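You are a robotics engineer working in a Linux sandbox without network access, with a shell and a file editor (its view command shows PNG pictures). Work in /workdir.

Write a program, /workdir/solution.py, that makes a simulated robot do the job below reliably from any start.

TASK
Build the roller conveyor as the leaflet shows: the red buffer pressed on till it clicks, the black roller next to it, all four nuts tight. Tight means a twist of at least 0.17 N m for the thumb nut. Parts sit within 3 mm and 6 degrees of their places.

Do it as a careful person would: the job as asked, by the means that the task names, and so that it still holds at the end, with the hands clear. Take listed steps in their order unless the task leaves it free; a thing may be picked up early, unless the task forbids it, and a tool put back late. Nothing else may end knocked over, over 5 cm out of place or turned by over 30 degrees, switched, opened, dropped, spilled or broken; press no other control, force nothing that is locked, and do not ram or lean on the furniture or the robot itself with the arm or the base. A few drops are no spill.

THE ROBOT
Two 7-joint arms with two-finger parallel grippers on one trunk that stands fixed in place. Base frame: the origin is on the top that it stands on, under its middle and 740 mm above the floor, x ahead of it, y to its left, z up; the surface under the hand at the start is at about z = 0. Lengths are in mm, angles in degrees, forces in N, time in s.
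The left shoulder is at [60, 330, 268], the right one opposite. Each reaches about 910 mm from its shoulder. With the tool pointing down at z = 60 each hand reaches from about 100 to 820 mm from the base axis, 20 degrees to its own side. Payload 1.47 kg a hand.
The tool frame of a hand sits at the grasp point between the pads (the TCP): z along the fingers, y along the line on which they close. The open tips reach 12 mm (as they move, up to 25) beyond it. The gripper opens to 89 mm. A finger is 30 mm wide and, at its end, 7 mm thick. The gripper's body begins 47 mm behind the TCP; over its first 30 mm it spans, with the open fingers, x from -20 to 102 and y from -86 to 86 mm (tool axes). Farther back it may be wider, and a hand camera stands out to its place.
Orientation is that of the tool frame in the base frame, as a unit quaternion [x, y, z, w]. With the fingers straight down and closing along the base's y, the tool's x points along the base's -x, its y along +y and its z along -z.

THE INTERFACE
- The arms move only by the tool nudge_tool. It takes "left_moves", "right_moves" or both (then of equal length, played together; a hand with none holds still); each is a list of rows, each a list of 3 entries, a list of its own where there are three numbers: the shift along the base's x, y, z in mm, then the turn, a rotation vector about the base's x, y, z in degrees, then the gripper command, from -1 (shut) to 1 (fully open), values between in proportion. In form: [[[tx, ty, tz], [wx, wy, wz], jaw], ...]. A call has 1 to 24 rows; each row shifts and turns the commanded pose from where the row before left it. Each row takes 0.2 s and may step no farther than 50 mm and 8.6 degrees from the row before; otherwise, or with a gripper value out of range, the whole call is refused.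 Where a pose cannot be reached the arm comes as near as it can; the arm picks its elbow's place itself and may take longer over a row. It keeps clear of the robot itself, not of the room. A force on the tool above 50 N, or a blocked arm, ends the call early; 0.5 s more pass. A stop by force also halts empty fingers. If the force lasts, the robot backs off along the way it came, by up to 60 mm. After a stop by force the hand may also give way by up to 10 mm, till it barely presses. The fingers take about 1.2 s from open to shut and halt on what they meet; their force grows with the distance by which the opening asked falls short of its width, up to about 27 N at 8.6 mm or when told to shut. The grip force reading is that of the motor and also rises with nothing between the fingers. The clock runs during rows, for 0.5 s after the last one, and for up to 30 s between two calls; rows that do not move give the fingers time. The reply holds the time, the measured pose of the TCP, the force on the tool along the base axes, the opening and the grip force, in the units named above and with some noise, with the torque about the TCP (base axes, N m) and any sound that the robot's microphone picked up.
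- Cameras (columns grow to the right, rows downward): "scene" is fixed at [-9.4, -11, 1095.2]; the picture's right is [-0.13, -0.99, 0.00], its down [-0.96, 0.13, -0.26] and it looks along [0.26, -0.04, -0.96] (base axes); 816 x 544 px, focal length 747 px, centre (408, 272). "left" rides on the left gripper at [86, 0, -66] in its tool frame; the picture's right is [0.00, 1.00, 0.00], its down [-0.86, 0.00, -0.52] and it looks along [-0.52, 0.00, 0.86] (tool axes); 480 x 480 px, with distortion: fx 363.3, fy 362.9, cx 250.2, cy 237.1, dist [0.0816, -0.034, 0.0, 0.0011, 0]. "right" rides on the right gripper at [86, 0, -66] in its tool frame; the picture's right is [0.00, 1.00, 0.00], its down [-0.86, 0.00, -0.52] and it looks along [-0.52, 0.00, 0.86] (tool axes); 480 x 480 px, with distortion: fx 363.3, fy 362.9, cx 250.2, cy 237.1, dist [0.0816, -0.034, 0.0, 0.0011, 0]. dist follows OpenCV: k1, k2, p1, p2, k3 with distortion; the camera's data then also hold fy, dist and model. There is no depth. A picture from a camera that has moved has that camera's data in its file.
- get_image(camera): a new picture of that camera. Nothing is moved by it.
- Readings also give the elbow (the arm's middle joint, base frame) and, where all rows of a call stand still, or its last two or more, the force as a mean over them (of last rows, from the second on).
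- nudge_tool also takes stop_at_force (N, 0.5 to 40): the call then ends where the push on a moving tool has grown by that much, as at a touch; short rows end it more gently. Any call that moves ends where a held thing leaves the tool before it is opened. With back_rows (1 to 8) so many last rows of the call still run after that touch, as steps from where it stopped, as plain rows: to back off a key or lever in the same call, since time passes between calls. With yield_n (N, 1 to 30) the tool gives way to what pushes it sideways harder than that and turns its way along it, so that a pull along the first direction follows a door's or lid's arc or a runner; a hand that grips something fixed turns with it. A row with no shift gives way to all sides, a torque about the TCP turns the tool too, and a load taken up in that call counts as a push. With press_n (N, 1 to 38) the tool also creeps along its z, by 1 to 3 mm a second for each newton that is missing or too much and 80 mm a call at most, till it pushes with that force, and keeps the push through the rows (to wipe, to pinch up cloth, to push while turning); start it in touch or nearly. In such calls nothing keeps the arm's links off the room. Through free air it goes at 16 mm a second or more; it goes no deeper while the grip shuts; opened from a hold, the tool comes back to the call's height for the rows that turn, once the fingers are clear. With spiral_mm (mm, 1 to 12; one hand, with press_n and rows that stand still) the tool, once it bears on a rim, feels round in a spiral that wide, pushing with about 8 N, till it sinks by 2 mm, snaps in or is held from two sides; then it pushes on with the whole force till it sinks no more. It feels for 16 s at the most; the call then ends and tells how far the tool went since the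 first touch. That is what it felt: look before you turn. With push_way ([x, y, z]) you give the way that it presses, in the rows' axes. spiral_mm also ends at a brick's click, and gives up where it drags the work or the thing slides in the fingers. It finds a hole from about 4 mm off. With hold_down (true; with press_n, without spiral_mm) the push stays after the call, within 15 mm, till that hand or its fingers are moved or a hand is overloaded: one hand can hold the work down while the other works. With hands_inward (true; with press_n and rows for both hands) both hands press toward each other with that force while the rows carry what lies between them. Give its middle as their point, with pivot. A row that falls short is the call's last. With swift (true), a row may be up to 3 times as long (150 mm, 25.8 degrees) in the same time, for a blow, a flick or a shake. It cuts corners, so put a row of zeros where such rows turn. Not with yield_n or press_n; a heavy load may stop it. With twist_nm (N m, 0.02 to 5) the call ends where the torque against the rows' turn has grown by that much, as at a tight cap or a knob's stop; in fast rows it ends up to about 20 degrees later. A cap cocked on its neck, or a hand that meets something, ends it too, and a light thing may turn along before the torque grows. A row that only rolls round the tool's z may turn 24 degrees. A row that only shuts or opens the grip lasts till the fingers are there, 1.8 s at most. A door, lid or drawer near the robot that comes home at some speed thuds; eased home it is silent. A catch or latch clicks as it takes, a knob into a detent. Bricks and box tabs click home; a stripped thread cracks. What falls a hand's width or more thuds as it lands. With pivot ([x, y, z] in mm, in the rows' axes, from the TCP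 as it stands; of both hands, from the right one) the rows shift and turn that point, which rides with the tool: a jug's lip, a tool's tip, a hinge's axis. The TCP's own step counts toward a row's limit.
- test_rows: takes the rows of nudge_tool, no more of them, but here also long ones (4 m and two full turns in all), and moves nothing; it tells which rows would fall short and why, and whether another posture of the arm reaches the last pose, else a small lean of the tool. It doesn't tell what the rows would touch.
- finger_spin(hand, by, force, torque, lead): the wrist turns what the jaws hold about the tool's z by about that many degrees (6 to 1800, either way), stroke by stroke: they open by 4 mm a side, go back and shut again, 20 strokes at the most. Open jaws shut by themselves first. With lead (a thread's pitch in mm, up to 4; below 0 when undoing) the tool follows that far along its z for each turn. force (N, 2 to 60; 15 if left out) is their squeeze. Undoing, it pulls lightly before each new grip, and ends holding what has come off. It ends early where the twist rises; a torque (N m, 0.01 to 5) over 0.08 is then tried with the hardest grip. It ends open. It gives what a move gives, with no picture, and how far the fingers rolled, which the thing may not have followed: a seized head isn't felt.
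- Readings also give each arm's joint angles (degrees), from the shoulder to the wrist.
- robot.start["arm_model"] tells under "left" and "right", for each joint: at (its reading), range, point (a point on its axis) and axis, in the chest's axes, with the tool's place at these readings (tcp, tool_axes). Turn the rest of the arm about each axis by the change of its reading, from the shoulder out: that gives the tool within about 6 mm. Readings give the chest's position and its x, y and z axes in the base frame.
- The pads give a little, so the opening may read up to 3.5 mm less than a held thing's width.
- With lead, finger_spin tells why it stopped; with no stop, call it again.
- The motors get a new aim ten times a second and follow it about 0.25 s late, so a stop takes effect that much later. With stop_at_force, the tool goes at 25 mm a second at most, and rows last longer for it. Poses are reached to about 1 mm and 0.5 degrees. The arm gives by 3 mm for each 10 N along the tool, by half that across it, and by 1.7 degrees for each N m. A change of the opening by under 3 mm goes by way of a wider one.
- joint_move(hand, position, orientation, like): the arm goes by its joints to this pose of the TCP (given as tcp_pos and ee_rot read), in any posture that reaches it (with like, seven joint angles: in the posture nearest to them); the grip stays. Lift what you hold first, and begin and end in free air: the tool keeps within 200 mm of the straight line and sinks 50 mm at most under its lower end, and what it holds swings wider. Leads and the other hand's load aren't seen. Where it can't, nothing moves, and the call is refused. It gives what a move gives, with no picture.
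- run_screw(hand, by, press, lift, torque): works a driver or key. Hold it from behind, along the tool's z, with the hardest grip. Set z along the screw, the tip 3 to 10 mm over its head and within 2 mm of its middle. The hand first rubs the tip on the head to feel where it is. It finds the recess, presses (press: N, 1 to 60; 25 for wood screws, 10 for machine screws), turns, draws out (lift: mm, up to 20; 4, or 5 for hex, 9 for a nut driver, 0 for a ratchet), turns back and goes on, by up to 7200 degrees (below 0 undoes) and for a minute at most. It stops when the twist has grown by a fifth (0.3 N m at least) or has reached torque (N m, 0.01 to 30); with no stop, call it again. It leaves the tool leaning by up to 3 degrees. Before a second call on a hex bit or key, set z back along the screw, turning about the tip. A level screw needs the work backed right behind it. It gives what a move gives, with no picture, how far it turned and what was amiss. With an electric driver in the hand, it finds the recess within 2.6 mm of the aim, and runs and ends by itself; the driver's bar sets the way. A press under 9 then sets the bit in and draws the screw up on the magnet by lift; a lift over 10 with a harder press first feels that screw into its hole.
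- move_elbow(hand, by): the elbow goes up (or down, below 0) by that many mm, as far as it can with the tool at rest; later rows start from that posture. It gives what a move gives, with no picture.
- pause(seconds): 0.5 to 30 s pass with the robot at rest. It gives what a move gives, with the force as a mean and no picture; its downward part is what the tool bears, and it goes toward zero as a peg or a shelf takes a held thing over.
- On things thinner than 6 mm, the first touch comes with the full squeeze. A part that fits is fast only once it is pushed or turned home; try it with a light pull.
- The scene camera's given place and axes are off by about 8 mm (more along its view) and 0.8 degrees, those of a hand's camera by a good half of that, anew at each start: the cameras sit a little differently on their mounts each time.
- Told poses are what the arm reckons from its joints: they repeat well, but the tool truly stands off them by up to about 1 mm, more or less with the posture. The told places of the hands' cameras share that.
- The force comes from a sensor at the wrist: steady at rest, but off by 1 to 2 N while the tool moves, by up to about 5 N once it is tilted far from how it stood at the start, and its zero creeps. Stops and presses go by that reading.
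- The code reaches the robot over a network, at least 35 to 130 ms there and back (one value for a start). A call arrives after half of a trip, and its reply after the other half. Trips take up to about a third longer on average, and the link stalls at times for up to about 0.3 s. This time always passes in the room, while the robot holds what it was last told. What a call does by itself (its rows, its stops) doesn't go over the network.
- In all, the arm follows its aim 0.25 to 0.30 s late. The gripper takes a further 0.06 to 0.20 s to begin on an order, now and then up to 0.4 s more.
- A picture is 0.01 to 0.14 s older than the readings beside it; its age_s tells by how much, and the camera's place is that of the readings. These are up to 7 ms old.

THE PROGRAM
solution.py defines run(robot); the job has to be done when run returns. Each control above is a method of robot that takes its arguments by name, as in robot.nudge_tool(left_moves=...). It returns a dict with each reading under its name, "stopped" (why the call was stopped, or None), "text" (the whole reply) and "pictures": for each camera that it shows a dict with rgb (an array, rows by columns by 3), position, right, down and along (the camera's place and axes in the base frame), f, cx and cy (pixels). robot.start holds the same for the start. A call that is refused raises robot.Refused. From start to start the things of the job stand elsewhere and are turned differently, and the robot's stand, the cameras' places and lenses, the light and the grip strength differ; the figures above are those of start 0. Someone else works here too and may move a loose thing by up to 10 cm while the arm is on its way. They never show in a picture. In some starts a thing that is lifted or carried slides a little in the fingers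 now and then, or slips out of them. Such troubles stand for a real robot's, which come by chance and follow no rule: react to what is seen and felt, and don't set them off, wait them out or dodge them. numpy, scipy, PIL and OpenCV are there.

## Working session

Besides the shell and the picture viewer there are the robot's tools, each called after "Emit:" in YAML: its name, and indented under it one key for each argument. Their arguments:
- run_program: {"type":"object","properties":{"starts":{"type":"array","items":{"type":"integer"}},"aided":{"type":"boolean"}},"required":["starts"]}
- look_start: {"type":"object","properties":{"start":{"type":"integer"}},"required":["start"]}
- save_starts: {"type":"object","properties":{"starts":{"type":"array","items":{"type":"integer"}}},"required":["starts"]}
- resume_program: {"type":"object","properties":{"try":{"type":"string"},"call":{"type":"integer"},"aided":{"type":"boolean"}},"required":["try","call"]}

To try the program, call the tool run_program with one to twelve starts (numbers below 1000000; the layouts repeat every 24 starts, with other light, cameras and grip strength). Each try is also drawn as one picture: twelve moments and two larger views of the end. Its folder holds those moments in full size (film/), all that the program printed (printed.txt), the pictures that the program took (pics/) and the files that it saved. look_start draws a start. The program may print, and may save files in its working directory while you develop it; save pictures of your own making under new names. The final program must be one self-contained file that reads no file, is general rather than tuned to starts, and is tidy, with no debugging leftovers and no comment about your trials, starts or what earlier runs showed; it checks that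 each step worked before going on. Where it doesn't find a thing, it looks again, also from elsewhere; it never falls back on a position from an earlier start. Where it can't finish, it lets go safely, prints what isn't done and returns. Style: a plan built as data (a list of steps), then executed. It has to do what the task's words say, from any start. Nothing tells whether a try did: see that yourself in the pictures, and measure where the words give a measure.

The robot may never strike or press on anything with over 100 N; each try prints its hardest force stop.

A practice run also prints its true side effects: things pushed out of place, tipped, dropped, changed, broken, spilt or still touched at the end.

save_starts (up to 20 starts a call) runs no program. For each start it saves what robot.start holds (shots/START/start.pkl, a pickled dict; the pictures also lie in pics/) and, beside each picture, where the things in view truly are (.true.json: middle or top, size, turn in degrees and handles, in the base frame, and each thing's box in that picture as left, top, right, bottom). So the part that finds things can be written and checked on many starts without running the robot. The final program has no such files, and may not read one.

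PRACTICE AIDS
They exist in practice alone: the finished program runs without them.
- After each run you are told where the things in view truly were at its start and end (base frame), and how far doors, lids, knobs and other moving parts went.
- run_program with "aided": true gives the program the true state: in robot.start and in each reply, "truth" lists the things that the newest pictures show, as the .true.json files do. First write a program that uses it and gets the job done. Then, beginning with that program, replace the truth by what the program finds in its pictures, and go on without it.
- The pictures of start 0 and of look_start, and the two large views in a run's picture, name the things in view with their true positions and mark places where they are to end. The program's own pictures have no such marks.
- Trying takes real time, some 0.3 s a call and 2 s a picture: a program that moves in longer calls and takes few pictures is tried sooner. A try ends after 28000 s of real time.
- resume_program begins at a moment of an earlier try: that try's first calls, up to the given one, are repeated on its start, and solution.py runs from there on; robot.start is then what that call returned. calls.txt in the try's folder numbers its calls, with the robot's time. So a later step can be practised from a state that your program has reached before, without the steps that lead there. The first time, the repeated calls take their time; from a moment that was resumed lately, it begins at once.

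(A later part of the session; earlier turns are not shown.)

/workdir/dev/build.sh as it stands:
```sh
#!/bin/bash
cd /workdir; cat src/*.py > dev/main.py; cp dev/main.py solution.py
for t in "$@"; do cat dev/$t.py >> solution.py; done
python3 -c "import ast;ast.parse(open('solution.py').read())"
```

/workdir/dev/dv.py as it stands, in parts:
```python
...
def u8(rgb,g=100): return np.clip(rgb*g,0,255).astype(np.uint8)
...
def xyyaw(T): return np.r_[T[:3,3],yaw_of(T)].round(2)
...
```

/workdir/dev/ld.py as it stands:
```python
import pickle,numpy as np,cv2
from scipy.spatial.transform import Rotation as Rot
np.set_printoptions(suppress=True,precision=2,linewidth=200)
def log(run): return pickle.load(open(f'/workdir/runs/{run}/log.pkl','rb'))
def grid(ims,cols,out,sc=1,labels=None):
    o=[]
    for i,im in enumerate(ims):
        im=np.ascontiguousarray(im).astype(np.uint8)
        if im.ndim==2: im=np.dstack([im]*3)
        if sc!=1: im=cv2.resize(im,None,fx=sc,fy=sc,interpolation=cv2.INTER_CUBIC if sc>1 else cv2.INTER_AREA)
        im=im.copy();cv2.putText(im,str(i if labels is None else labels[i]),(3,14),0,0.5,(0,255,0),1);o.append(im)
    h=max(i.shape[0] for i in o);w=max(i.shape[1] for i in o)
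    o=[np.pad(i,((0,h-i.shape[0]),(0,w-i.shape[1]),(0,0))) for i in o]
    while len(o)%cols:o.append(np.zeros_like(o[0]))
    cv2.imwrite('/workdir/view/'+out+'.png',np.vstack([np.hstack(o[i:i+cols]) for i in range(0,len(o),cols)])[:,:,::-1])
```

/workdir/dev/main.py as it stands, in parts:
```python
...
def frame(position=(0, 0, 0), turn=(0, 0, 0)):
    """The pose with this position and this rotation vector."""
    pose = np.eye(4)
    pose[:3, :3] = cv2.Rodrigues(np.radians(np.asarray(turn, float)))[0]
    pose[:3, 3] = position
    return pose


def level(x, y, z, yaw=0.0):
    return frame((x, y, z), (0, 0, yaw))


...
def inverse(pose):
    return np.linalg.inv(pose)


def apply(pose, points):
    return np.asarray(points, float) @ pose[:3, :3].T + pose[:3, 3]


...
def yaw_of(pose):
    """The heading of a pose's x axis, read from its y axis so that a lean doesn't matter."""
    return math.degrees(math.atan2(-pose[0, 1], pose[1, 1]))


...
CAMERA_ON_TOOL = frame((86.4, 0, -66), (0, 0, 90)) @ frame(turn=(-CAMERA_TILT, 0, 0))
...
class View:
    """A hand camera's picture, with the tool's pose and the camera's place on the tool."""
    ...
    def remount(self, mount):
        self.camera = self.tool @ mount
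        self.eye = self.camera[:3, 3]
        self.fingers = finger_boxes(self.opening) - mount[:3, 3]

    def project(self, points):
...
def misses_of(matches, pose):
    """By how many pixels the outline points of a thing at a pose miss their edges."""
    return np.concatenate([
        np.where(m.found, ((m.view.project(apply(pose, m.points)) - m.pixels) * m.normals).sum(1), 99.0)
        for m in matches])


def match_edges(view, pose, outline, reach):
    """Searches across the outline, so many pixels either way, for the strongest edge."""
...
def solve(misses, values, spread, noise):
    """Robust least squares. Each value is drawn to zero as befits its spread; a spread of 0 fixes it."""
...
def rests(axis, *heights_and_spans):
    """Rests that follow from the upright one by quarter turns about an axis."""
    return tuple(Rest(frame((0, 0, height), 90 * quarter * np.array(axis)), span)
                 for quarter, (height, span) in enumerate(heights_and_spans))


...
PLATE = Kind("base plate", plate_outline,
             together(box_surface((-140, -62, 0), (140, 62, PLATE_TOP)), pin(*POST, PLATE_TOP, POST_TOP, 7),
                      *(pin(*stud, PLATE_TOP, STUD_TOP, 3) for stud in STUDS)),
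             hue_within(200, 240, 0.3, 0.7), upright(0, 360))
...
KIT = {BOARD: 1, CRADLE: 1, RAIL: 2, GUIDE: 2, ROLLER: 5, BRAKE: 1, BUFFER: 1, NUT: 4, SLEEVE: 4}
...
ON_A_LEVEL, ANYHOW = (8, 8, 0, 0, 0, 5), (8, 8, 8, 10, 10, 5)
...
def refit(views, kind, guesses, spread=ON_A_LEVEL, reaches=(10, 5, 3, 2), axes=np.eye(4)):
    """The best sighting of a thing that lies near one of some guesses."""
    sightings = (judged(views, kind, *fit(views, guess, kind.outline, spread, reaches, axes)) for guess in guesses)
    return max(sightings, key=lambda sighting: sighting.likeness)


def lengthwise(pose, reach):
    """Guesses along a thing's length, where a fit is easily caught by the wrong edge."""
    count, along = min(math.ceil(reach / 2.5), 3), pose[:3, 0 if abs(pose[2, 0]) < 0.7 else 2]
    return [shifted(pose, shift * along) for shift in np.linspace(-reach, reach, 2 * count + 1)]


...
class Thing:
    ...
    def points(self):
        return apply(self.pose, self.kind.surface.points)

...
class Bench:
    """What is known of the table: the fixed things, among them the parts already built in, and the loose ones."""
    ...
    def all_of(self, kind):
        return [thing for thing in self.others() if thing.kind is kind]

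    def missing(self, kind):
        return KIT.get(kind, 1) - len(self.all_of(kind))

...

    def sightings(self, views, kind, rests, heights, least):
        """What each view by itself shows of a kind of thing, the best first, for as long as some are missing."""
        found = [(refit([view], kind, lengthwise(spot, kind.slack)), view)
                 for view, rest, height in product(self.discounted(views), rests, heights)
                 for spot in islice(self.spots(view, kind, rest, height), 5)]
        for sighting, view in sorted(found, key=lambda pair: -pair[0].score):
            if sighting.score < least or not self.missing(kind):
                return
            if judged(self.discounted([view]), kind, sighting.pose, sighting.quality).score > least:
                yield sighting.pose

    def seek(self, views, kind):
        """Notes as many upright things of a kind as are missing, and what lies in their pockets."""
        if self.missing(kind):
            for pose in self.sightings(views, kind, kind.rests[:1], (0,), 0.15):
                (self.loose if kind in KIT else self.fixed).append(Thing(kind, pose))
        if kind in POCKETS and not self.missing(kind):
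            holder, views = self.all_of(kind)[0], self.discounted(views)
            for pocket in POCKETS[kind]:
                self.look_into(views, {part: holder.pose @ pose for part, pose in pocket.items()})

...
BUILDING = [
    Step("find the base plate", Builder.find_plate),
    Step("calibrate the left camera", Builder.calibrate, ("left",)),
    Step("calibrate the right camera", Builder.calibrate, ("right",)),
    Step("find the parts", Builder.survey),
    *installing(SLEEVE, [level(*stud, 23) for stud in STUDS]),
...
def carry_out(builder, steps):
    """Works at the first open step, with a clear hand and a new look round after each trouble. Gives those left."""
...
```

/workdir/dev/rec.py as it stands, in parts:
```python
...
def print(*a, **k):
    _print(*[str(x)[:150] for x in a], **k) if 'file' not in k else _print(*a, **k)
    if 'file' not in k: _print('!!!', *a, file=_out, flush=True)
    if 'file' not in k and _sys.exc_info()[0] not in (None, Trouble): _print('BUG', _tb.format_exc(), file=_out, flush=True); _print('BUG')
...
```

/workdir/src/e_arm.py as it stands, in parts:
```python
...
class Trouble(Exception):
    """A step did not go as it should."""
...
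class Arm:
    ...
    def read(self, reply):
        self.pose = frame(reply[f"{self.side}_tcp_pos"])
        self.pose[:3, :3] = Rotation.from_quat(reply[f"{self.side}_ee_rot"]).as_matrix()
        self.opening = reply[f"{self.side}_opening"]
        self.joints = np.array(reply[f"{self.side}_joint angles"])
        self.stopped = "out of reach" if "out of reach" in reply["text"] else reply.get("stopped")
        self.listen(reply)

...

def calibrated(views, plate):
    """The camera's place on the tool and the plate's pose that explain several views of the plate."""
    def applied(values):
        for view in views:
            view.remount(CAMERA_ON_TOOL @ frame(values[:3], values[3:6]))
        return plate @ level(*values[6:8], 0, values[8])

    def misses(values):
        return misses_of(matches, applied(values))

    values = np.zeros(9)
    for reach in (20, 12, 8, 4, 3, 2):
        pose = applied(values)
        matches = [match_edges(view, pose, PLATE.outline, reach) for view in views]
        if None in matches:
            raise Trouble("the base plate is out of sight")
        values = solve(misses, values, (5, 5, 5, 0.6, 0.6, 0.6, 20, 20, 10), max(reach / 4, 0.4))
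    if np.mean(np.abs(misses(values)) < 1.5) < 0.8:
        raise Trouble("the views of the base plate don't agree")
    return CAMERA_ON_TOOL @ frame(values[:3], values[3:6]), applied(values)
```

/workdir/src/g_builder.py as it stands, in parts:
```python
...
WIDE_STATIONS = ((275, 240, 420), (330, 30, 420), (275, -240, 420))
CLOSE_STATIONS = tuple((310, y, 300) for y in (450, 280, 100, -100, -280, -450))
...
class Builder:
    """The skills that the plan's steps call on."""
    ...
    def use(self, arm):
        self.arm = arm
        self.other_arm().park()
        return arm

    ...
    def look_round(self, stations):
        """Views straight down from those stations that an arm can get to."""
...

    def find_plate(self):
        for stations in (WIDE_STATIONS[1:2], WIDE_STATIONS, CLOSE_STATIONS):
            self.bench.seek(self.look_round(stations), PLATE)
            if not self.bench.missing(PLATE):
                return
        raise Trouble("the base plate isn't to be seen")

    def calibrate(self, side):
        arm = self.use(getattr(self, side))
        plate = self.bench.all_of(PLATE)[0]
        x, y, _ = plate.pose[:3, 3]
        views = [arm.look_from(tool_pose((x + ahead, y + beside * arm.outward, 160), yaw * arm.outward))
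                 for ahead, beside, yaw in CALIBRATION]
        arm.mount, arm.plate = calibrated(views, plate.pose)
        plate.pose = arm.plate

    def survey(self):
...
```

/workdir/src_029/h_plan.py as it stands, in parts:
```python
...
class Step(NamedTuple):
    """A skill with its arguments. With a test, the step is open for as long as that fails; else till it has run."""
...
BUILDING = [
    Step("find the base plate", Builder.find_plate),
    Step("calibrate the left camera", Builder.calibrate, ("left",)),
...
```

```bash
cd /workdir; ls runs/036_start124/pics | head -24 | paste -s; cat runs/036_start124/pics/$(ls runs/036_start124/pics | grep json | sed -n 5p) | head -c 900; echo; cat dev/dv.py | head -80
python3 - <<'E'
import cv2,glob,numpy as np
rows=[]
for s in (124,125,129,126):
    fs=sorted(glob.glob(f'runs/036_start{s}/pics/*_left.png'),key=lambda f:int(f.split('/')[-1].split('_')[0]))
    fs=[f for f in fs if not f.split('/')[-1].startswith('000')][:7]
    print(s,[f.split('/')[-1] for f in fs])
    rows.append(np.hstack([cv2.resize(cv2.imread(f),(280,280),interpolation=cv2.INTER_AREA) for f in fs]))
cv2.imwrite('view/cal_fail.png',np.vstack(rows))
E
```

```text
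000_left.json	000_left.png	000_right.json	000_right.png	000_scene.json	000_scene.png	006_left.json	006_left.png	010_left.json	010_left.png	012_left.json	012_left.png	015_left.json	015_left.png	017_left.json	017_left.png	020_left.json	020_left.png	022_left.json	022_left.png	026_left.json	026_left.png	029_left.json	029_left.png
{"position": [255.5, 106.6, 225.7], "right": [-0.3444, 0.9388, 0.0018], "down": [0.8048, 0.2943, 0.5154], "along": [0.4834, 0.1789, -0.8569], "f": 363.3, "cx": 250.2, "cy": 237.1, "fy": 362.9, "dist": [0.0816, -0.034, 0.0, 0.0011, 0], "model": "radial", "age_s": 0.024}
from main import *
from ld import log,grid
def views(L,mount=None):
    return [View(l['pic'],l['read'][l['hand']+'_tcp_pos'],l['read'][l['hand']+'_opening'],CAMERA_ON_TOOL if mount is None else mount[l['hand']]) for l in L]
def u8(rgb,g=100): return np.clip(rgb*g,0,255).astype(np.uint8)
def top(v,T,hx,hy,res=0.1,gain=110):
    B,A=np.meshgrid(np.arange(hy,-hy,-res),np.arange(-hx,hx,res),indexing='ij')
    im=u8(sample(v.rgb,v.project(apply(T,np.stack([A,B,A*0],-1)))),gain)
    for s in range(-int(hx),int(hx)+1):
        if res>0.15 and s%2: continue
        k=min(int((s+hx)/res),im.shape[1]-1);im[-(14 if s%10==0 else 5):,k]=(0,255,0) if s else (255,0,0)
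    for s in range(-int(hy),int(hy)+1):
        if res>0.15 and s%2: continue
        k=min(int((s+hy)/res),im.shape[0]-1);im[k,:(14 if s%10==0 else 5)]=(0,255,0) if s else (255,0,0)
    return im
def overlay(v,items,sc=1,crop=None,gain=100):
    im=cv2.resize(u8(v.rgb,gain),None,fx=sc,fy=sc,interpolation=cv2.INTER_CUBIC)
    for T,outline in items:
        e=outline(apply(inverse(T),v.eye));P=apply(T,e.points);P=P[v.shows(P)]
        for p in (v.project(P)+.5)*sc-.5:
            cv2.circle(im,tuple(np.round(p).astype(int)),1 if sc>=2 else 0,(0,255,0),-1)
    if crop: im=im[int(crop[1]*sc):int(crop[3]*sc),int(crop[0]*sc):int(crop[2]*sc)]
    return im
def xyyaw(T): return np.r_[T[:3,3],yaw_of(T)].round(2)
import pickle
def stream(path):
    o=[]
    with open(path,'rb') as f:
        while True:
            try:o.append(pickle.load(f))
            except EOFError:return o
def rv(run):
    V=[]
    for d in stream(f'/workdir/runs/{run}/views.pkl'):
        v=View(d['pic'],d['tcp'],d['opening'],d['mount']);v.d=d;V.append(v)
    return V
SURV=[1,2,4,6,7,8,10,11,13,17,18,23]
def sv(s):
    run=f'015_start{s}';V=rv(run);c=pickle.load(open(f'/workdir/runs/{run}/cal.pkl','rb'))
    for v in V:v.remount(c['arms'][v.d['side']=='right']['mount'])
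    return V
def truths(run):
    T={}
    for n,k,r in stream(f'/workdir/runs/{run}/calls.pkl'):
        t=r.get('truth')
        if t:
            for x in (t['things'] if isinstance(t,dict) and 'things' in t else t): T[(x['name'],tuple(x['centre']))]=x
    return T
124 ['006_left.png', '010_left.png', '012_left.png', '015_left.png', '017_left.png', '020_left.png', '022_left.png']
125 ['006_left.png', '010_left.png', '012_left.png', '015_left.png', '017_left.png', '020_left.png', '022_left.png']
129 ['006_left.png', '010_left.png', '012_left.png', '015_left.png', '017_left.png', '020_left.png', '022_left.png']
126 ['006_left.png', '010_left.png', '012_left.png', '015_left.png', '017_left.png', '020_left.png', '022_left.png']
```

View /workdir/view/cal_fail.png

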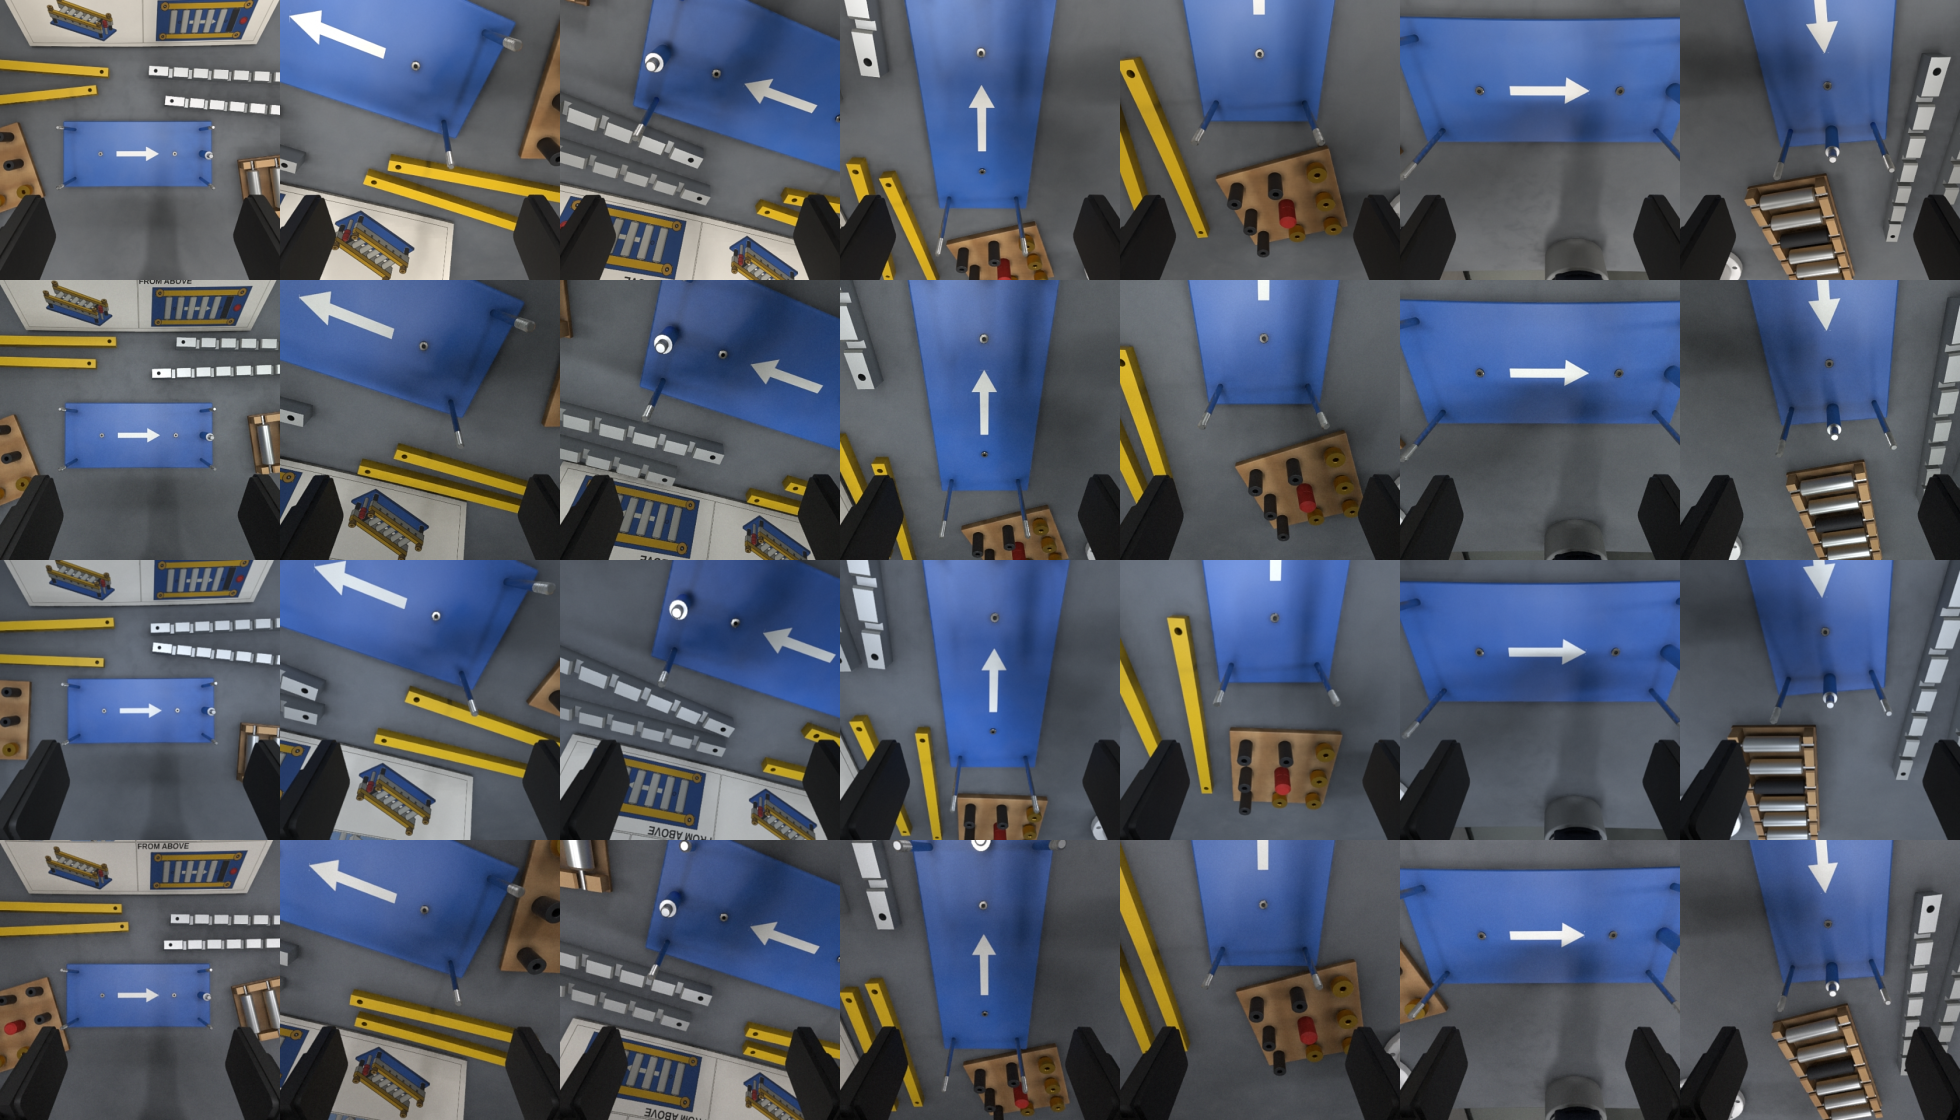

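```bash
cd /workdir/dev && cat > cal_replay.py <<'E'
from dv import *
import json,glob,sys
def load(run,side,n=7):
    fs=sorted(glob.glob(f'/workdir/runs/{run}/pics/*_{side}.json'),key=lambda f:int(f.split('/')[-1].split('_')[0]))
    fs=[f for f in fs if not f.split('/')[-1].startswith('000')][:n];V=[]
    for f in fs:
        d=json.load(open(f));d['rgb']=cv2.imread(f[:-5]+'.png')[...,::-1]
        c=frame(d['position']);c[:3,:3]=Rotation.from_matrix(np.array([d[k] for k in('right','down','along')]).T).as_matrix();t=c@inverse(CAMERA_ON_TOOL)
        V.append(View(d,t[:3,3],89,CAMERA_ON_TOOL))
    return V
def trace(views,plate,spread=(5,5,5,.6,.6,.6,20,20,10),reaches=(20,12,8,4,3,2),show=True):
    def applied(values):
        for view in views: view.remount(CAMERA_ON_TOOL @ frame(values[:3], values[3:6]))
        return plate @ level(*values[6:8], 0, values[8])
    misses=lambda values: misses_of(matches, applied(values))
    values=np.zeros(9)
    for reach in reaches:
        pose=applied(values);matches=[match_edges(v,pose,PLATE.outline,reach) for v in views]
        values=solve(misses,values,spread,max(reach/4,.4))
        if show:print(reach,values.round(2),np.mean(np.abs(misses(values))<1.5).round(2))
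    pose=applied(values)
    if show:print([np.mean(np.abs(misses_of([m],pose))<1.5).round(2) for m in matches],[m.found.mean().round(2) for m in matches])
    return values,pose,np.mean(np.abs(misses(values))<1.5),matches
if __name__=='__main__':
    rows=[]
    for s in (124,125,129,126):
        V=load(f'036_start{s}','left');b=Bench();b.seek(V[:1],PLATE);P=b.all_of(PLATE)[0].pose;print(s,xyyaw(P))
        values,pose,q,M=trace(V[1:],P)
        row=[]
        for v,m in zip(V[1:],M):
            im=u8(v.rgb,90).copy();e=misses_of([m],pose)
            for p,k in zip(v.project(apply(pose,m.points)),e):cv2.circle(im,tuple(np.round(p).astype(int)),2,(0,255,0) if abs(k)<1.5 else (255,0,0) if k<90 else (255,255,0),-1)
            row.append(cv2.resize(im,(330,330),interpolation=cv2.INTER_AREA))
        rows.append(np.hstack(row))
    cv2.imwrite('/workdir/view/cal_fit.png',np.vstack(rows)[...,::-1])
E
time python3 cal_replay.py
```

```text
124 [298.09  49.52   0.    89.34]
20 [ 0.94 -2.78  8.09  0.11  0.07  0.07 -4.73 -3.72  0.56] 0.75
12 [ 1.01 -3.    8.19  0.07  0.05  0.1  -4.77 -3.79  0.57] 0.73
8 [ 0.91 -3.07  8.22  0.06  0.07  0.1  -4.83 -3.79  0.57] 0.73
4 [ 0.72 -3.11  8.24  0.05  0.11  0.12 -4.92 -3.79  0.57] 0.74
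3 [ 0.7  -3.11  8.24  0.05  0.11  0.12 -4.93 -3.79  0.57] 0.74
2 [ 0.69 -3.14  8.24  0.04  0.12  0.12 -4.93 -3.79  0.57] 0.74
[np.float64(0.67), np.float64(0.7), np.float64(0.75), np.float64(0.87), np.float64(0.75), np.float64(0.78)] [np.float64(0.7), np.float64(0.75), np.float64(0.78), np.float64(0.9), np.float64(0.79), np.float64(0.82)]
125 [298.52  44.35   0.   -89.44]
20 [-2.07 -3.41  6.38  0.01  0.18  0.12 -0.58  3.61 -0.6 ] 0.96
12 [-2.29 -3.45  6.39  0.    0.24  0.13 -0.55  3.61 -0.59] 0.98
8 [-2.36 -3.5   6.39 -0.01  0.26  0.14 -0.55  3.61 -0.6 ] 0.98
4 [-2.4  -3.54  6.38 -0.02  0.27  0.14 -0.55  3.61 -0.59] 0.98
3 [-2.41 -3.57  6.37 -0.03  0.27  0.14 -0.54  3.61 -0.59] 0.98
2 [-2.41 -3.66  6.35 -0.05  0.27  0.14 -0.53  3.61 -0.59] 0.98
[np.float64(0.99), np.float64(0.99), np.float64(0.99), np.float64(0.95), np.float64(0.99), np.float64(0.96)] [np.float64(0.99), np.float64(0.99), np.float64(0.99), np.float64(0.98), np.float64(1.0), np.float64(0.96)]
129 [305.83  40.81   0.    89.67]
20 [-4.09  1.97  5.36 -0.25 -0.28  0.23  4.05  3.7   0.32] 0.66
12 [-3.91  2.16  5.8  -0.24 -0.33  0.23  4.31  3.87  0.27] 0.73
8 [-4.04  2.13  5.81 -0.25 -0.31  0.24  4.25  3.86  0.27] 0.73
4 [-4.19  2.14  5.83 -0.24 -0.27  0.26  4.18  3.86  0.27] 0.73
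3 [-4.2   2.15  5.84 -0.24 -0.27  0.26  4.18  3.86  0.27] 0.73
2 [-4.17  2.15  5.85 -0.24 -0.28  0.26  4.18  3.87  0.27] 0.73
[np.float64(0.66), np.float64(0.67), np.float64(0.74), np.float64(0.82), np.float64(0.77), np.float64(0.76)] [np.float64(0.71), np.float64(0.72), np.float64(0.79), np.float64(0.88), np.float64(0.83), np.float64(0.83)]
126 [297.8   45.11   0.   -89.99]
20 [ 0.41 -1.98 -5.53  0.3  -0.22 -0.05 -0.56  3.19  0.07] 0.91
12 [ 0.47 -2.06 -5.57  0.27 -0.24 -0.06 -0.58  3.17  0.07] 0.98
8 [ 0.48 -2.07 -5.59  0.27 -0.24 -0.06 -0.59  3.17  0.06] 0.98
4 [ 0.46 -2.08 -5.61  0.26 -0.24 -0.06 -0.6   3.17  0.06] 0.98
3 [ 0.46 -2.09 -5.61  0.26 -0.24 -0.06 -0.6   3.17  0.06] 0.98
2 [ 0.46 -2.1  -5.62  0.26 -0.24 -0.06 -0.59  3.18  0.06] 0.98
[np.float64(0.99), np.float64(0.99), np.float64(0.99), np.float64(0.97), np.float64(0.98), np.float64(0.96)] [np.float64(0.99), np.float64(0.99), np.float64(0.99), np.float64(0.98), np.float64(0.99), np.float64(0.98)]
real	0m20.827s
user	0m19.196s
sys	0m0.219s
```

View /workdir/view/cal_fit.png

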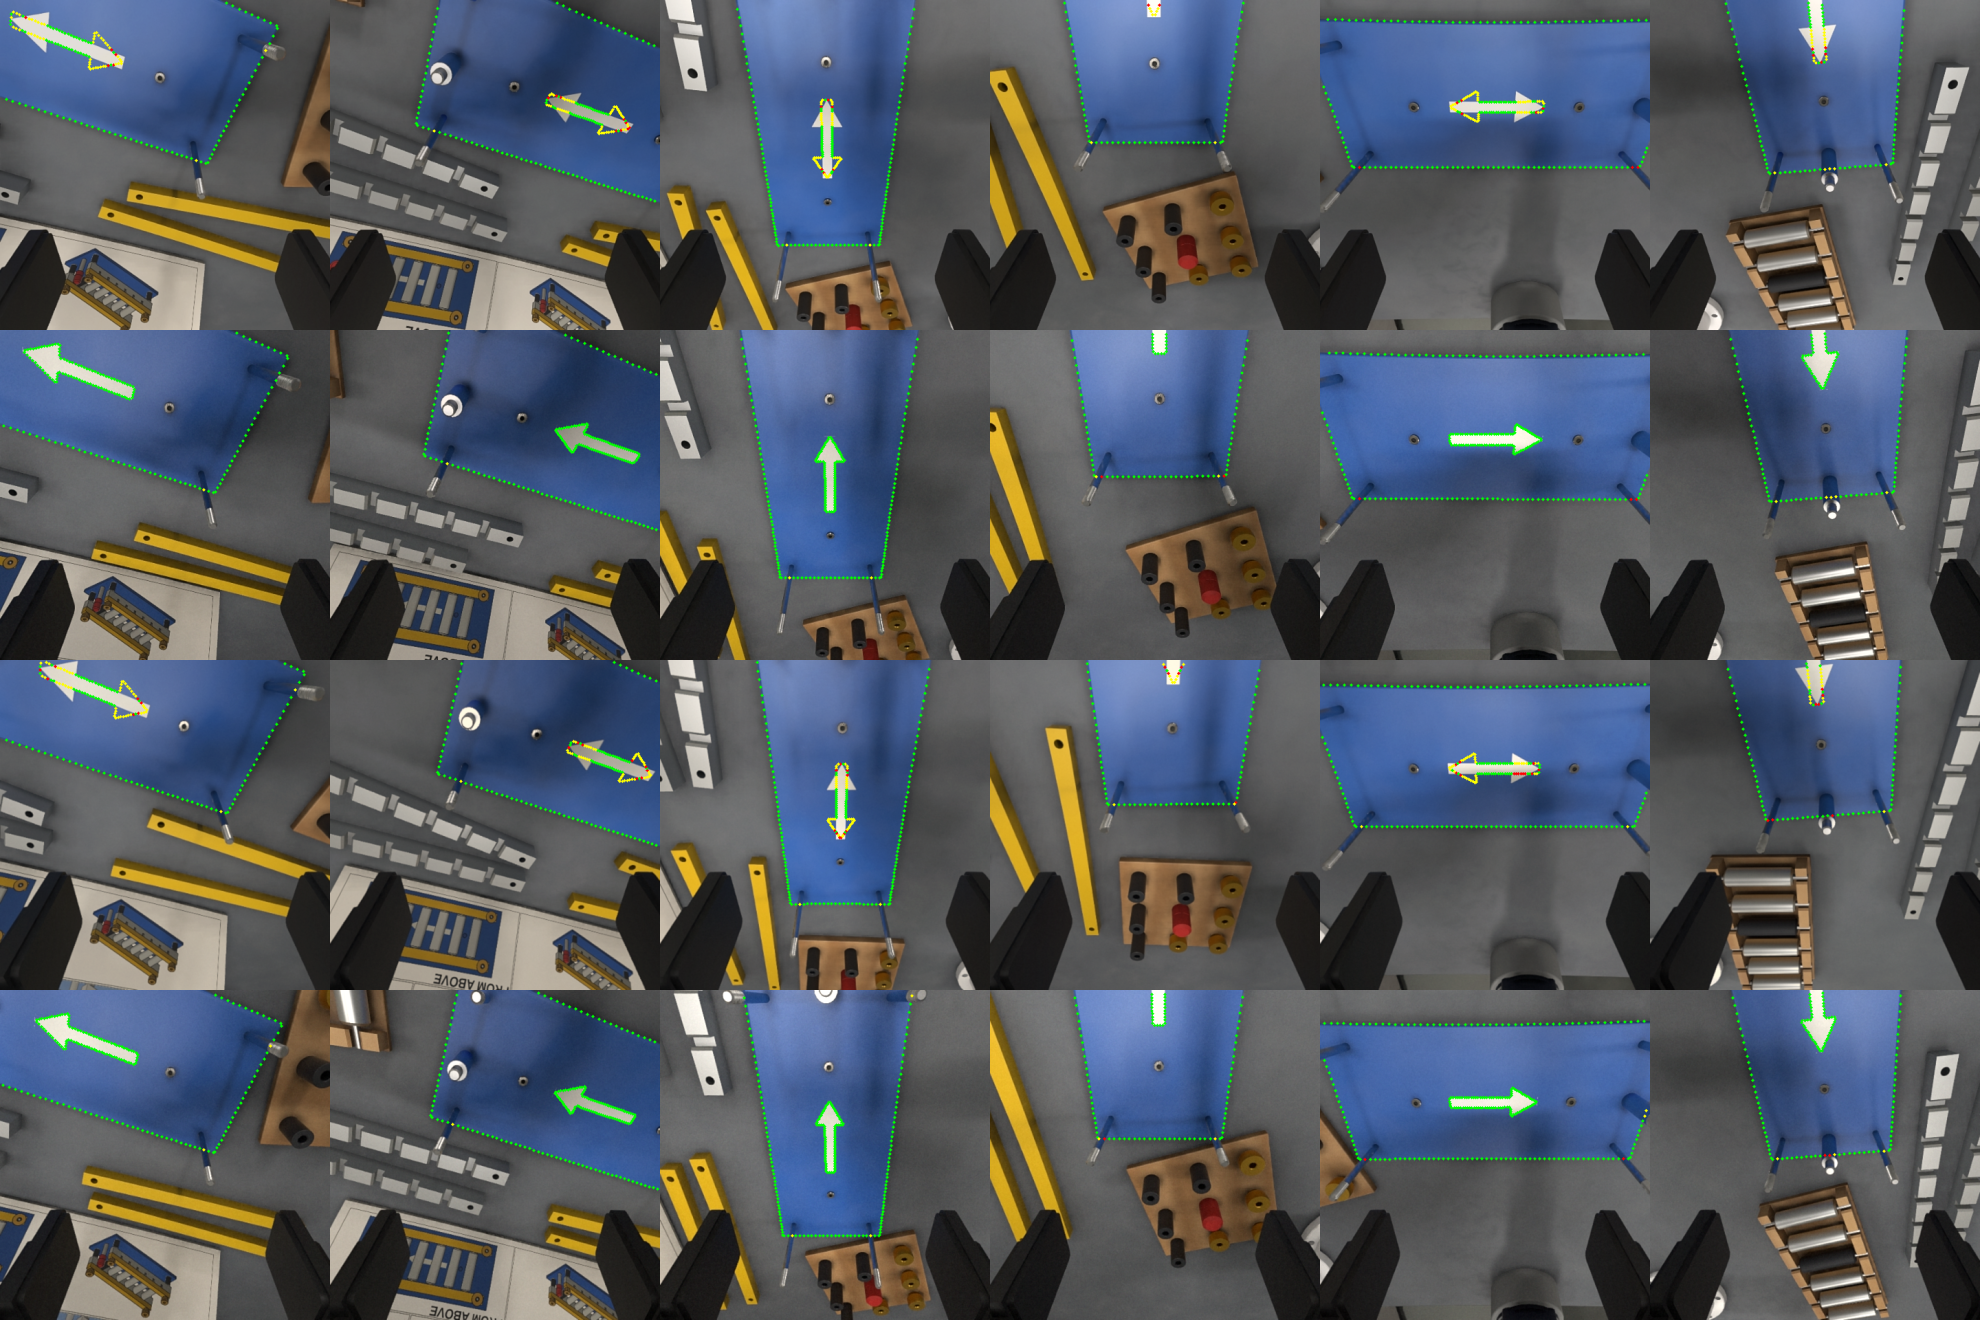

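```bash
cd /workdir && python3 - <<'E'
def sub(f,a,b):
    s=open(f).read(); assert s.count(a)==1,(f,a); open(f,'w').write(s.replace(a,b))
E_,G,H='src/e_arm.py','src/g_builder.py','src/h_plan.py'
sub(E_,'''def calibrated(views, plate):
    """The camera's place on the tool and the plate's pose that explain several views of the plate."""
''','''def calibrated(views, plate):
    """The camera's place on the tool and the plate's pose that explain several views of the plate, and how well."""
''')
sub(E_,'''    if np.mean(np.abs(misses(values)) < 1.5) < 0.8:
        raise Trouble("the views of the base plate don't agree")
    return CAMERA_ON_TOOL @ frame(values[:3], values[3:6]), applied(values)
''','''    return CAMERA_ON_TOOL @ frame(values[:3], values[3:6]), applied(values), np.mean(np.abs(misses(values)) < 1.5)
''')
sub(G,'''    def find_plate(self):
        for stations in (WIDE_STATIONS[1:2], WIDE_STATIONS, CLOSE_STATIONS):
            self.bench.seek(self.look_round(stations), PLATE)
            if not self.bench.missing(PLATE):
''','''    def knows_plate(self):
        return not self.bench.missing(PLATE)

    def find_plate(self):
        for stations in (WIDE_STATIONS[1:2], WIDE_STATIONS, CLOSE_STATIONS):
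            self.bench.seek(self.look_round(stations), PLATE)
            if self.knows_plate():
''')
sub(G,'''        arm = self.use(getattr(self, side))
        plate = self.bench.all_of(PLATE)[0]
        x, y, _ = plate.pose[:3, 3]
''','''        """Calibrates a camera on the plate, which also settles where its arrow points. Failing that, it is lost."""
        arm, plate = self.use(getattr(self, side)), self.bench.all_of(PLATE)[0]
        self.bench.fixed.remove(plate)
        x, y, _ = plate.pose[:3, 3]
''')
sub(G,'''        arm.mount, arm.plate = calibrated(views, plate.pose)
        plate.pose = arm.plate
''','''        fits = [calibrated(views, plate.pose @ level(0, 0, 0, turn)) for turn in (0, 180)]
        mount, pose, agreement = max(fits, key=lambda result: result[2])
        if agreement < 0.85:
            raise Trouble("the views of the base plate don't agree")
        arm.mount, arm.plate = mount, pose
        self.bench.fixed.append(Thing(PLATE, pose))
''')
sub(G,"Failing that, it is lost.","If not, it is sought anew.")
sub(H,'Step("find the base plate", Builder.find_plate),','Step("find the base plate", Builder.find_plate, test=Builder.knows_plate),')
E
dev/build.sh; cd dev; python3 lint.py
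cat > cal_stress.py <<'E'
from cal_replay import *
import multiprocessing as mp
cv2.setNumThreads(1)
def job(a):
    run,k=a;V=load(run,'left');rng=np.random.default_rng(k*1000+int(run[-3:]))
    off=frame(rng.normal(0,3.5,3),rng.normal(0,.35,3)) if k else np.eye(4)
    for v in V: v.tool=v.tool@CAMERA_ON_TOOL@off@inverse(CAMERA_ON_TOOL);v.remount(CAMERA_ON_TOOL)
    b=Bench();b.seek(V[:1],PLATE)
    if b.missing(PLATE):return f'{run} {k} NOT FOUND off {off[:3,3].round(1)}'
    P=b.all_of(PLATE)[0].pose;fits=[calibrated(V[1:],P@level(0,0,0,t)) for t in (0,180)];m,p,q=max(fits,key=lambda r:r[2])
    return f'{run} {k} first {xyyaw(P)[[0,1,3]].round()} -> {xyyaw(p)[[0,1,3]].round(1)} q {[round(float(f[2]),2) for f in fits]} mount {(inverse(CAMERA_ON_TOOL)@m)[:3,3].round()}'
if __name__=='__main__':
    jobs=[(f'036_start{s}',0) for s in range(124,136)]+[(f'036_start{s}',1) for s in range(124,136)]+[(f'036_start{s}',2) for s in (124,125,129,126)]
    with mp.Pool(2) as p:
        for r in p.imap(job,jobs):print(r,flush=True)
E
time OMP_NUM_THREADS=1 OPENBLAS_NUM_THREADS=1 timeout 200 python3 cal_stress.py
```

```text
undefined set() unused {'_', 'run', '__init__'} long [] 1862
036_start124 0 first [298.  50.  89.] -> [301.8  44.6 -90.1] q [0.74, 0.98] mount [ 1. -3.  8.]
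036_start125 0 first [299.  44. -89.] -> [302.1  44.9 -90. ] q [0.98, 0.75] mount [-2. -4.  6.]
036_start126 0 first [298.  45. -90.] -> [301.   45.7 -89.9] q [0.98, 0.74] mount [ 0. -2. -6.]
036_start127 0 NOT FOUND off [0. 0. 0.]
036_start128 0 NOT FOUND off [0. 0. 0.]
036_start129 0 first [306.  41.  90.] -> [302.   45.1 -90.1] q [0.73, 0.99] mount [-4.  2.  6.]
036_start130 0 first [300.  53. -90.] -> [302.1  45.  -90. ] q [0.98, 0.75] mount [ 2. -4.  2.]
036_start131 0 first [301.  41. -90.] -> [301.8  44.8 -90. ] q [0.98, 0.73] mount [-2. -1.  5.]
036_start132 0 first [309.  46. -91.] -> [302.3  45.5 -89.9] q [0.98, 0.74] mount [-0.  5. -5.]
036_start133 0 NOT FOUND off [0. 0. 0.]
036_start134 0 NOT FOUND off [0. 0. 0.]
036_start135 0 first [302.  43. -90.] -> [302.   44.3 -90.1] q [0.98, 0.74] mount [-1.  3. -2.]
036_start124 1 first [298.  49.  90.] -> [301.8  44.6 -90.1] q [0.74, 0.98] mount [ 2. -5.  7.]
036_start125 1 first [304.  36. -90.] -> [302.1  44.9 -90. ] q [0.98, 0.75] mount [-8.  1.  4.]
036_start126 1 NOT FOUND off [-3.2  0.4  4.8]
036_start127 1 NOT FOUND off [ 3.1 -4.4 -1.8]
036_start128 1 NOT FOUND off [-1.7  2.6 -1.8]
036_start129 1 first [312.  28. -90.] -> [314.6  32.8 -89.1] q [0.33, 0.28] mount [ 1. -3.  0.]
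036_start130 1 first [298.  65. -90.] -> [301.8  45.7  89.4] q [0.32, 0.48] mount [ 8. -4. -5.]
036_start131 1 first [302.  41. -90.] -> [301.8  44.8 -90. ] q [0.98, 0.73] mount [-2. -2.  4.]
036_start132 1 first [302.  51. -91.] -> [302.3  45.5 -89.9] q [0.98, 0.74] mount [3. 0. 1.]
036_start133 1 NOT FOUND off [-2.7  6.1 -2.7]
036_start134 1 NOT FOUND off [0.7 4.8 2.6]
036_start135 1 first [303.  44. -90.] -> [302.   44.3 -90.1] q [0.98, 0.74] mount [ 3.  0. -2.]
036_start124 2 first [302.  51.  89.] -> [301.8  44.6 -90.1] q [0.74, 0.98] mount [ 2. -3. 11.]
036_start125 2 first [298.  44. -89.] -> [302.1  44.9 -90. ] q [0.98, 0.75] mount [-3.  1.  4.]
036_start129 2 first [315.  36.  89.] -> [314.5  32.9 -89.1] q [0.28, 0.33] mount [ 4. -1.  0.]
036_start126 2 first [298.  45. -90.] -> [301.   45.7 -89.9] q [0.98, 0.74] mount [ 2. -1. -8.]
real	1m9.956s
user	2m12.901s
sys	0m0.468s
```

```bash
cd /workdir && python3 - <<'E'
def sub(f,a,b):
    s=open(f).read(); assert s.count(a)==1,(f,a); open(f,'w').write(s.replace(a,b))
import glob
D=glob.glob('src/d_*.py')[0];E_,G,H='src/e_arm.py','src/g_builder.py','src/h_plan.py'
sub(D,"def sightings(self, views, kind, rests, heights, least):","def sightings(self, views, kind, rests, heights, least, spread=ON_A_LEVEL):")
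sub(D,"found = [(refit([view], kind, lengthwise(spot, kind.slack)), view)","found = [(refit([view], kind, lengthwise(spot, kind.slack), spread), view)")
sub(D,"def seek(self, views, kind):","def seek(self, views, kind, spread=ON_A_LEVEL):")
sub(D,"kind.rests[:1], (0,), 0.15):","kind.rests[:1], (0,), 0.15, spread):")
sub(E_,"for reach in (20, 12, 8, 4, 3, 2):","for reach in (60, 45, 30, 20, 12, 8, 4, 3, 2):")
sub(G,"self.bench.seek(self.look_round(stations), PLATE)","self.bench.seek(self.look_round(stations), PLATE, ANYHOW)")
sub(G,"    def find_plate(self):\n",'    def find_plate(self):\n        """Finds the plate roughly: to a camera that isn\'t calibrated yet, it doesn\'t seem to lie on the table."""\n')
sub(G,"calibrated(views, plate.pose @ level(0, 0, 0, turn))","calibrated(views, level(x, y, 0, yaw_of(plate.pose) + turn))")
E
dev/build.sh; cd dev; python3 lint.py
cat > cal_stress.py <<'E'
from cal_replay import *
import multiprocessing as mp
cv2.setNumThreads(1)
def job(a):
    run,k=a;V=load(run,'left',16);rng=np.random.default_rng(k*1000+int(run[-3:]))
    n=next(i for i,v in enumerate(V) if v.eye[2]<260);W,C=V[:n],V[n:n+6]
    off=frame(rng.normal(0,3.5,3),rng.normal(0,.35,3)) if k else np.eye(4)
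    for v in V: v.tool=v.tool@CAMERA_ON_TOOL@off@inverse(CAMERA_ON_TOOL);v.remount(CAMERA_ON_TOOL)
    b=Bench();b.seek(W[:1],PLATE,ANYHOW)
    if b.missing(PLATE):return f'{run} {k} NOT FOUND off {off[:3,3].round(1)}'
    P=b.all_of(PLATE)[0].pose;sc=refit(W[:1],PLATE,[P],ANYHOW).score
    fits=[calibrated(C,level(*P[:2,3],0,yaw_of(P)+t)) for t in (0,180)];m,p,q=max(fits,key=lambda r:r[2])
    ok=q>.9 and np.abs(xyyaw(p)[[0,1,3]]-(302,45,-90)).max()<1.5
    return f'{"ok " if ok else "BAD"} {run[-3:]} {k} n{n} sc {sc:.2f} first {xyyaw(P).round()} -> {xyyaw(p)[[0,1,3]].round(1)} q {[round(float(f[2]),2) for f in fits]} m {(inverse(CAMERA_ON_TOOL)@m)[:3,3].round()}'
if __name__=='__main__':
    jobs=[(f'036_start{s}',k) for k in (0,1) for s in range(124,136)]+[(f'036_start{s}',2) for s in (124,125,129,130,127,128)]
    if len(sys.argv)>1: jobs=[(r.split('/')[-1],k) for k in (0,3) for r in sorted(glob.glob('/workdir/runs/029_*')+glob.glob('/workdir/runs/030_*'))]
    with mp.Pool(2) as p:
        for r in p.imap(job,jobs):print(r,flush=True)
E
time OMP_NUM_THREADS=1 OPENBLAS_NUM_THREADS=1 timeout 280 python3 cal_stress.py
```

```text
undefined set() unused {'__init__', 'run', '_'} long [] 1863
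ok  124 0 n1 sc 0.79 first [299.  46.   9. -90.] -> [301.8  44.6 -90.1] q [0.98, 0.74] m [ 1. -3.  8.]
ok  125 0 n1 sc 0.78 first [299.  45.   7. -90.] -> [302.1  44.9 -90. ] q [0.98, 0.75] m [-2. -4.  6.]
ok  126 0 n1 sc 0.79 first [297.  45.  -6. -90.] -> [301.   45.7 -89.9] q [0.98, 0.74] m [ 0. -2. -6.]
ok  127 0 n3 sc 0.77 first [302.  51. -13. -89.] -> [301.7  46.  -89.9] q [0.98, 0.76] m [  2.   1. -13.]
ok  128 0 n3 sc 0.79 first [297.  50.  10. -91.] -> [301.3  45.2 -90. ] q [0.98, 0.75] m [ 3. -3. 10.]
ok  129 0 n1 sc 0.77 first [306.  39.   6. -90.] -> [302.   45.1 -90.1] q [0.99, 0.73] m [-4.  2.  6.]
ok  130 0 n1 sc 0.80 first [300.  53.   3. -90.] -> [302.1  45.  -90. ] q [0.98, 0.75] m [ 2. -4.  2.]
ok  131 0 n1 sc 0.76 first [301.  41.   6. -90.] -> [301.8  44.8 -90. ] q [0.98, 0.73] m [-2. -1.  5.]
ok  132 0 n1 sc 0.79 first [308.  46.  -4. -91.] -> [302.3  45.5 -89.9] q [0.98, 0.74] m [-0.  5. -5.]
ok  133 0 n3 sc 0.76 first [302.  45. -13. -90.] -> [302.   45.4 -90. ] q [0.98, 0.76] m [ -0.  -1. -14.]
ok  134 0 n3 sc 0.76 first [301.  45. -12. -90.] -> [302.1  44.8 -90. ] q [0.98, 0.74] m [  1.  -4. -13.]
ok  135 0 n1 sc 0.77 first [302.  43.  -1. -90.] -> [302.   44.3 -90.1] q [0.98, 0.74] m [-1.  3. -2.]
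ok  124 1 n1 sc 0.79 first [298.  46.   7. -90.] -> [301.8  44.6 -90.1] q [0.98, 0.74] m [ 2. -5.  7.]
ok  125 1 n1 sc 0.78 first [304.  36.   4. -90.] -> [302.1  44.9 -90. ] q [0.98, 0.75] m [-8.  1.  4.]
ok  126 1 n1 sc 0.79 first [301.  46. -11. -89.] -> [301.   45.7 -89.9] q [0.98, 0.74] m [  4.  -3. -10.]
ok  127 1 n3 sc 0.77 first [307.  48. -11. -89.] -> [301.7  46.  -89.9] q [0.98, 0.76] m [ -1.   5. -11.]
ok  128 1 n3 sc 0.79 first [293.  48.  12. -91.] -> [301.3  45.2 -90. ] q [0.98, 0.75] m [ 4. -6. 11.]
ok  129 1 n1 sc 0.77 first [313.  28.   7. -89.] -> [302.   45.1 -90.1] q [0.99, 0.73] m [-11.   8.   6.]
ok  130 1 n1 sc 0.80 first [298.  65.  -3. -90.] -> [302.1  45.  -90. ] q [0.98, 0.75] m [ 9. -4. -5.]
ok  131 1 n1 sc 0.76 first [303.  41.   4. -90.] -> [301.8  44.8 -90. ] q [0.98, 0.73] m [-2. -2.  4.]
ok  132 1 n1 sc 0.79 first [302.  51.   2. -91.] -> [302.3  45.5 -89.9] q [0.98, 0.74] m [3. 0. 1.]
ok  133 1 n3 sc 0.76 first [302.  47. -11. -90.] -> [302.   45.4 -90. ] q [0.98, 0.76] m [  2.  -7. -11.]
ok  134 1 n3 sc 0.76 first [294.  42. -14. -89.] -> [302.1  44.8 -90. ] q [0.98, 0.74] m [  1.  -9. -16.]
ok  135 1 n1 sc 0.77 first [303.  44.  -1. -90.] -> [302.   44.3 -90.1] q [0.98, 0.74] m [ 3.  0. -2.]
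ok  124 2 n1 sc 0.79 first [302.  46.  12. -90.] -> [301.8  44.6 -90.1] q [0.98, 0.74] m [ 2. -3. 11.]
ok  125 2 n1 sc 0.78 first [298.  45.   5. -90.] -> [302.1  44.9 -90. ] q [0.98, 0.75] m [-3.  1.  4.]
ok  129 2 n1 sc 0.77 first [315.  34.   7. -91.] -> [302.   45.1 -90.1] q [0.99, 0.73] m [-8.  9.  7.]
ok  130 2 n1 sc 0.80 first [304.  50.   1. -91.] -> [302.1  45.  -90. ] q [0.98, 0.75] m [-0. -3.  1.]
ok  127 2 n3 sc 0.77 first [312.  52. -11. -90.] -> [301.7  46.  -89.9] q [0.98, 0.76] m [  7.   8. -11.]
ok  128 2 n3 sc 0.79 first [296.  50.  13. -91.] -> [301.3  45.2 -90. ] q [0.98, 0.75] m [ 2. -2. 12.]
real	1m22.597s
user	2m41.232s
sys	0m1.025s
```

```bash
cd /workdir/dev && cat > cal_right.py <<'E'
from cal_replay import *
import multiprocessing as mp
cv2.setNumThreads(1)
def job(a):
    run,k=a;V=[v for v in load(run,'right',9) if v.eye[2]<260][:6];rng=np.random.default_rng(k*1000+int(run[-3:]))
    off=frame(rng.normal(0,3.5,3),rng.normal(0,.35,3)) if k else np.eye(4)
    for v in V: v.tool=v.tool@CAMERA_ON_TOOL@off@inverse(CAMERA_ON_TOOL);v.remount(CAMERA_ON_TOOL)
    m,p,q=calibrated(V,level(302,45,0,-90))
    return f'{run[-3:]} {k} {xyyaw(p)[[0,1,3]].round(1)} q {q:.2f} m {(inverse(CAMERA_ON_TOOL)@m)[:3,3].round()}'
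if __name__=='__main__':
    jobs=[(f'036_start{s}',1) for s in (126,127,128,130,131,132,133,134,135)]+[(f'030_start{s}',2) for s in range(112,124)]
    with mp.Pool(2) as p:
        for r in p.imap(job,jobs):print(r,flush=True)
E
export OMP_NUM_THREADS=1 OPENBLAS_NUM_THREADS=1; timeout 100 python3 cal_right.py; timeout 150 python3 cal_stress.py old | awk '{print $1}' | sort | uniq -c
cat > opening.py <<'E'


def run(robot):
    builder = Builder(robot)
    print("left over:", [step.name for step in carry_out(builder, BUILDING[:4])])
    for arm in (builder.left, builder.right):
        print(arm.plate[:3, 3].round(1), round(yaw_of(arm.plate), 2), (inverse(CAMERA_ON_TOOL) @ arm.mount)[:3, 3].round(1))
    print("missing:", [kind.name for kind in KIT if builder.bench.missing(kind)], [t.kind.name for t in builder.bench.fixed])
E
./build.sh opening
```

```text
126 1 [301.7  45.2 -90.1] q 0.98 m [  0.   3. -10.]
127 1 [302.   44.5 -90. ] q 0.98 m [-2.  4. 10.]
128 1 [301.2  45.1 -89.9] q 0.98 m [ 1. -1. 11.]
130 1 [301.4  44.4 -90.1] q 0.98 m [ -0.   1. -10.]
131 1 [301.3  45.5 -90. ] q 0.98 m [ 1. -3. -9.]
132 1 [302.5  45.1 -90.2] q 0.98 m [ 3. -6. 14.]
133 1 [302.6  45.  -90.2] q 0.98 m [ 6. -1.  6.]
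134 1 [300.9  45.1 -89.8] q 0.98 m [-3. -7. -4.]
135 1 [302.4  45.  -89.9] q 0.97 m [ 7. -2. 10.]
112 2 [302.   44.6 -89.9] q 0.98 m [-3. -9.  6.]
113 2 [301.7  46.  -90. ] q 0.98 m [-3. -4. -5.]
114 2 [301.7  45.  -90.1] q 0.97 m [  1.   3. -12.]
115 2 [301.4  45.3 -90.1] q 0.98 m [0. 7. 6.]
116 2 [302.5  45.8 -89.9] q 0.98 m [ 1. -4. -9.]
117 2 [302.1  45.3 -90. ] q 0.98 m [4. 2. 3.]
118 2 [302.1  43.9 -90.1] q 0.97 m [-12.  -1.   3.]
119 2 [302.7  45.2 -90. ] q 0.98 m [ 2. -9. -0.]
120 2 [302.   44.9 -89.9] q 0.98 m [-3. -3.  5.]
121 2 [302.2  46.  -90. ] q 0.98 m [-0.  5. -8.]
122 2 [301.5  44.7 -90. ] q 0.98 m [ 0. -7.  0.]
123 2 [301.2  45.4 -90. ] q 0.98 m [-9.  3.  4.]
     36 ok
```

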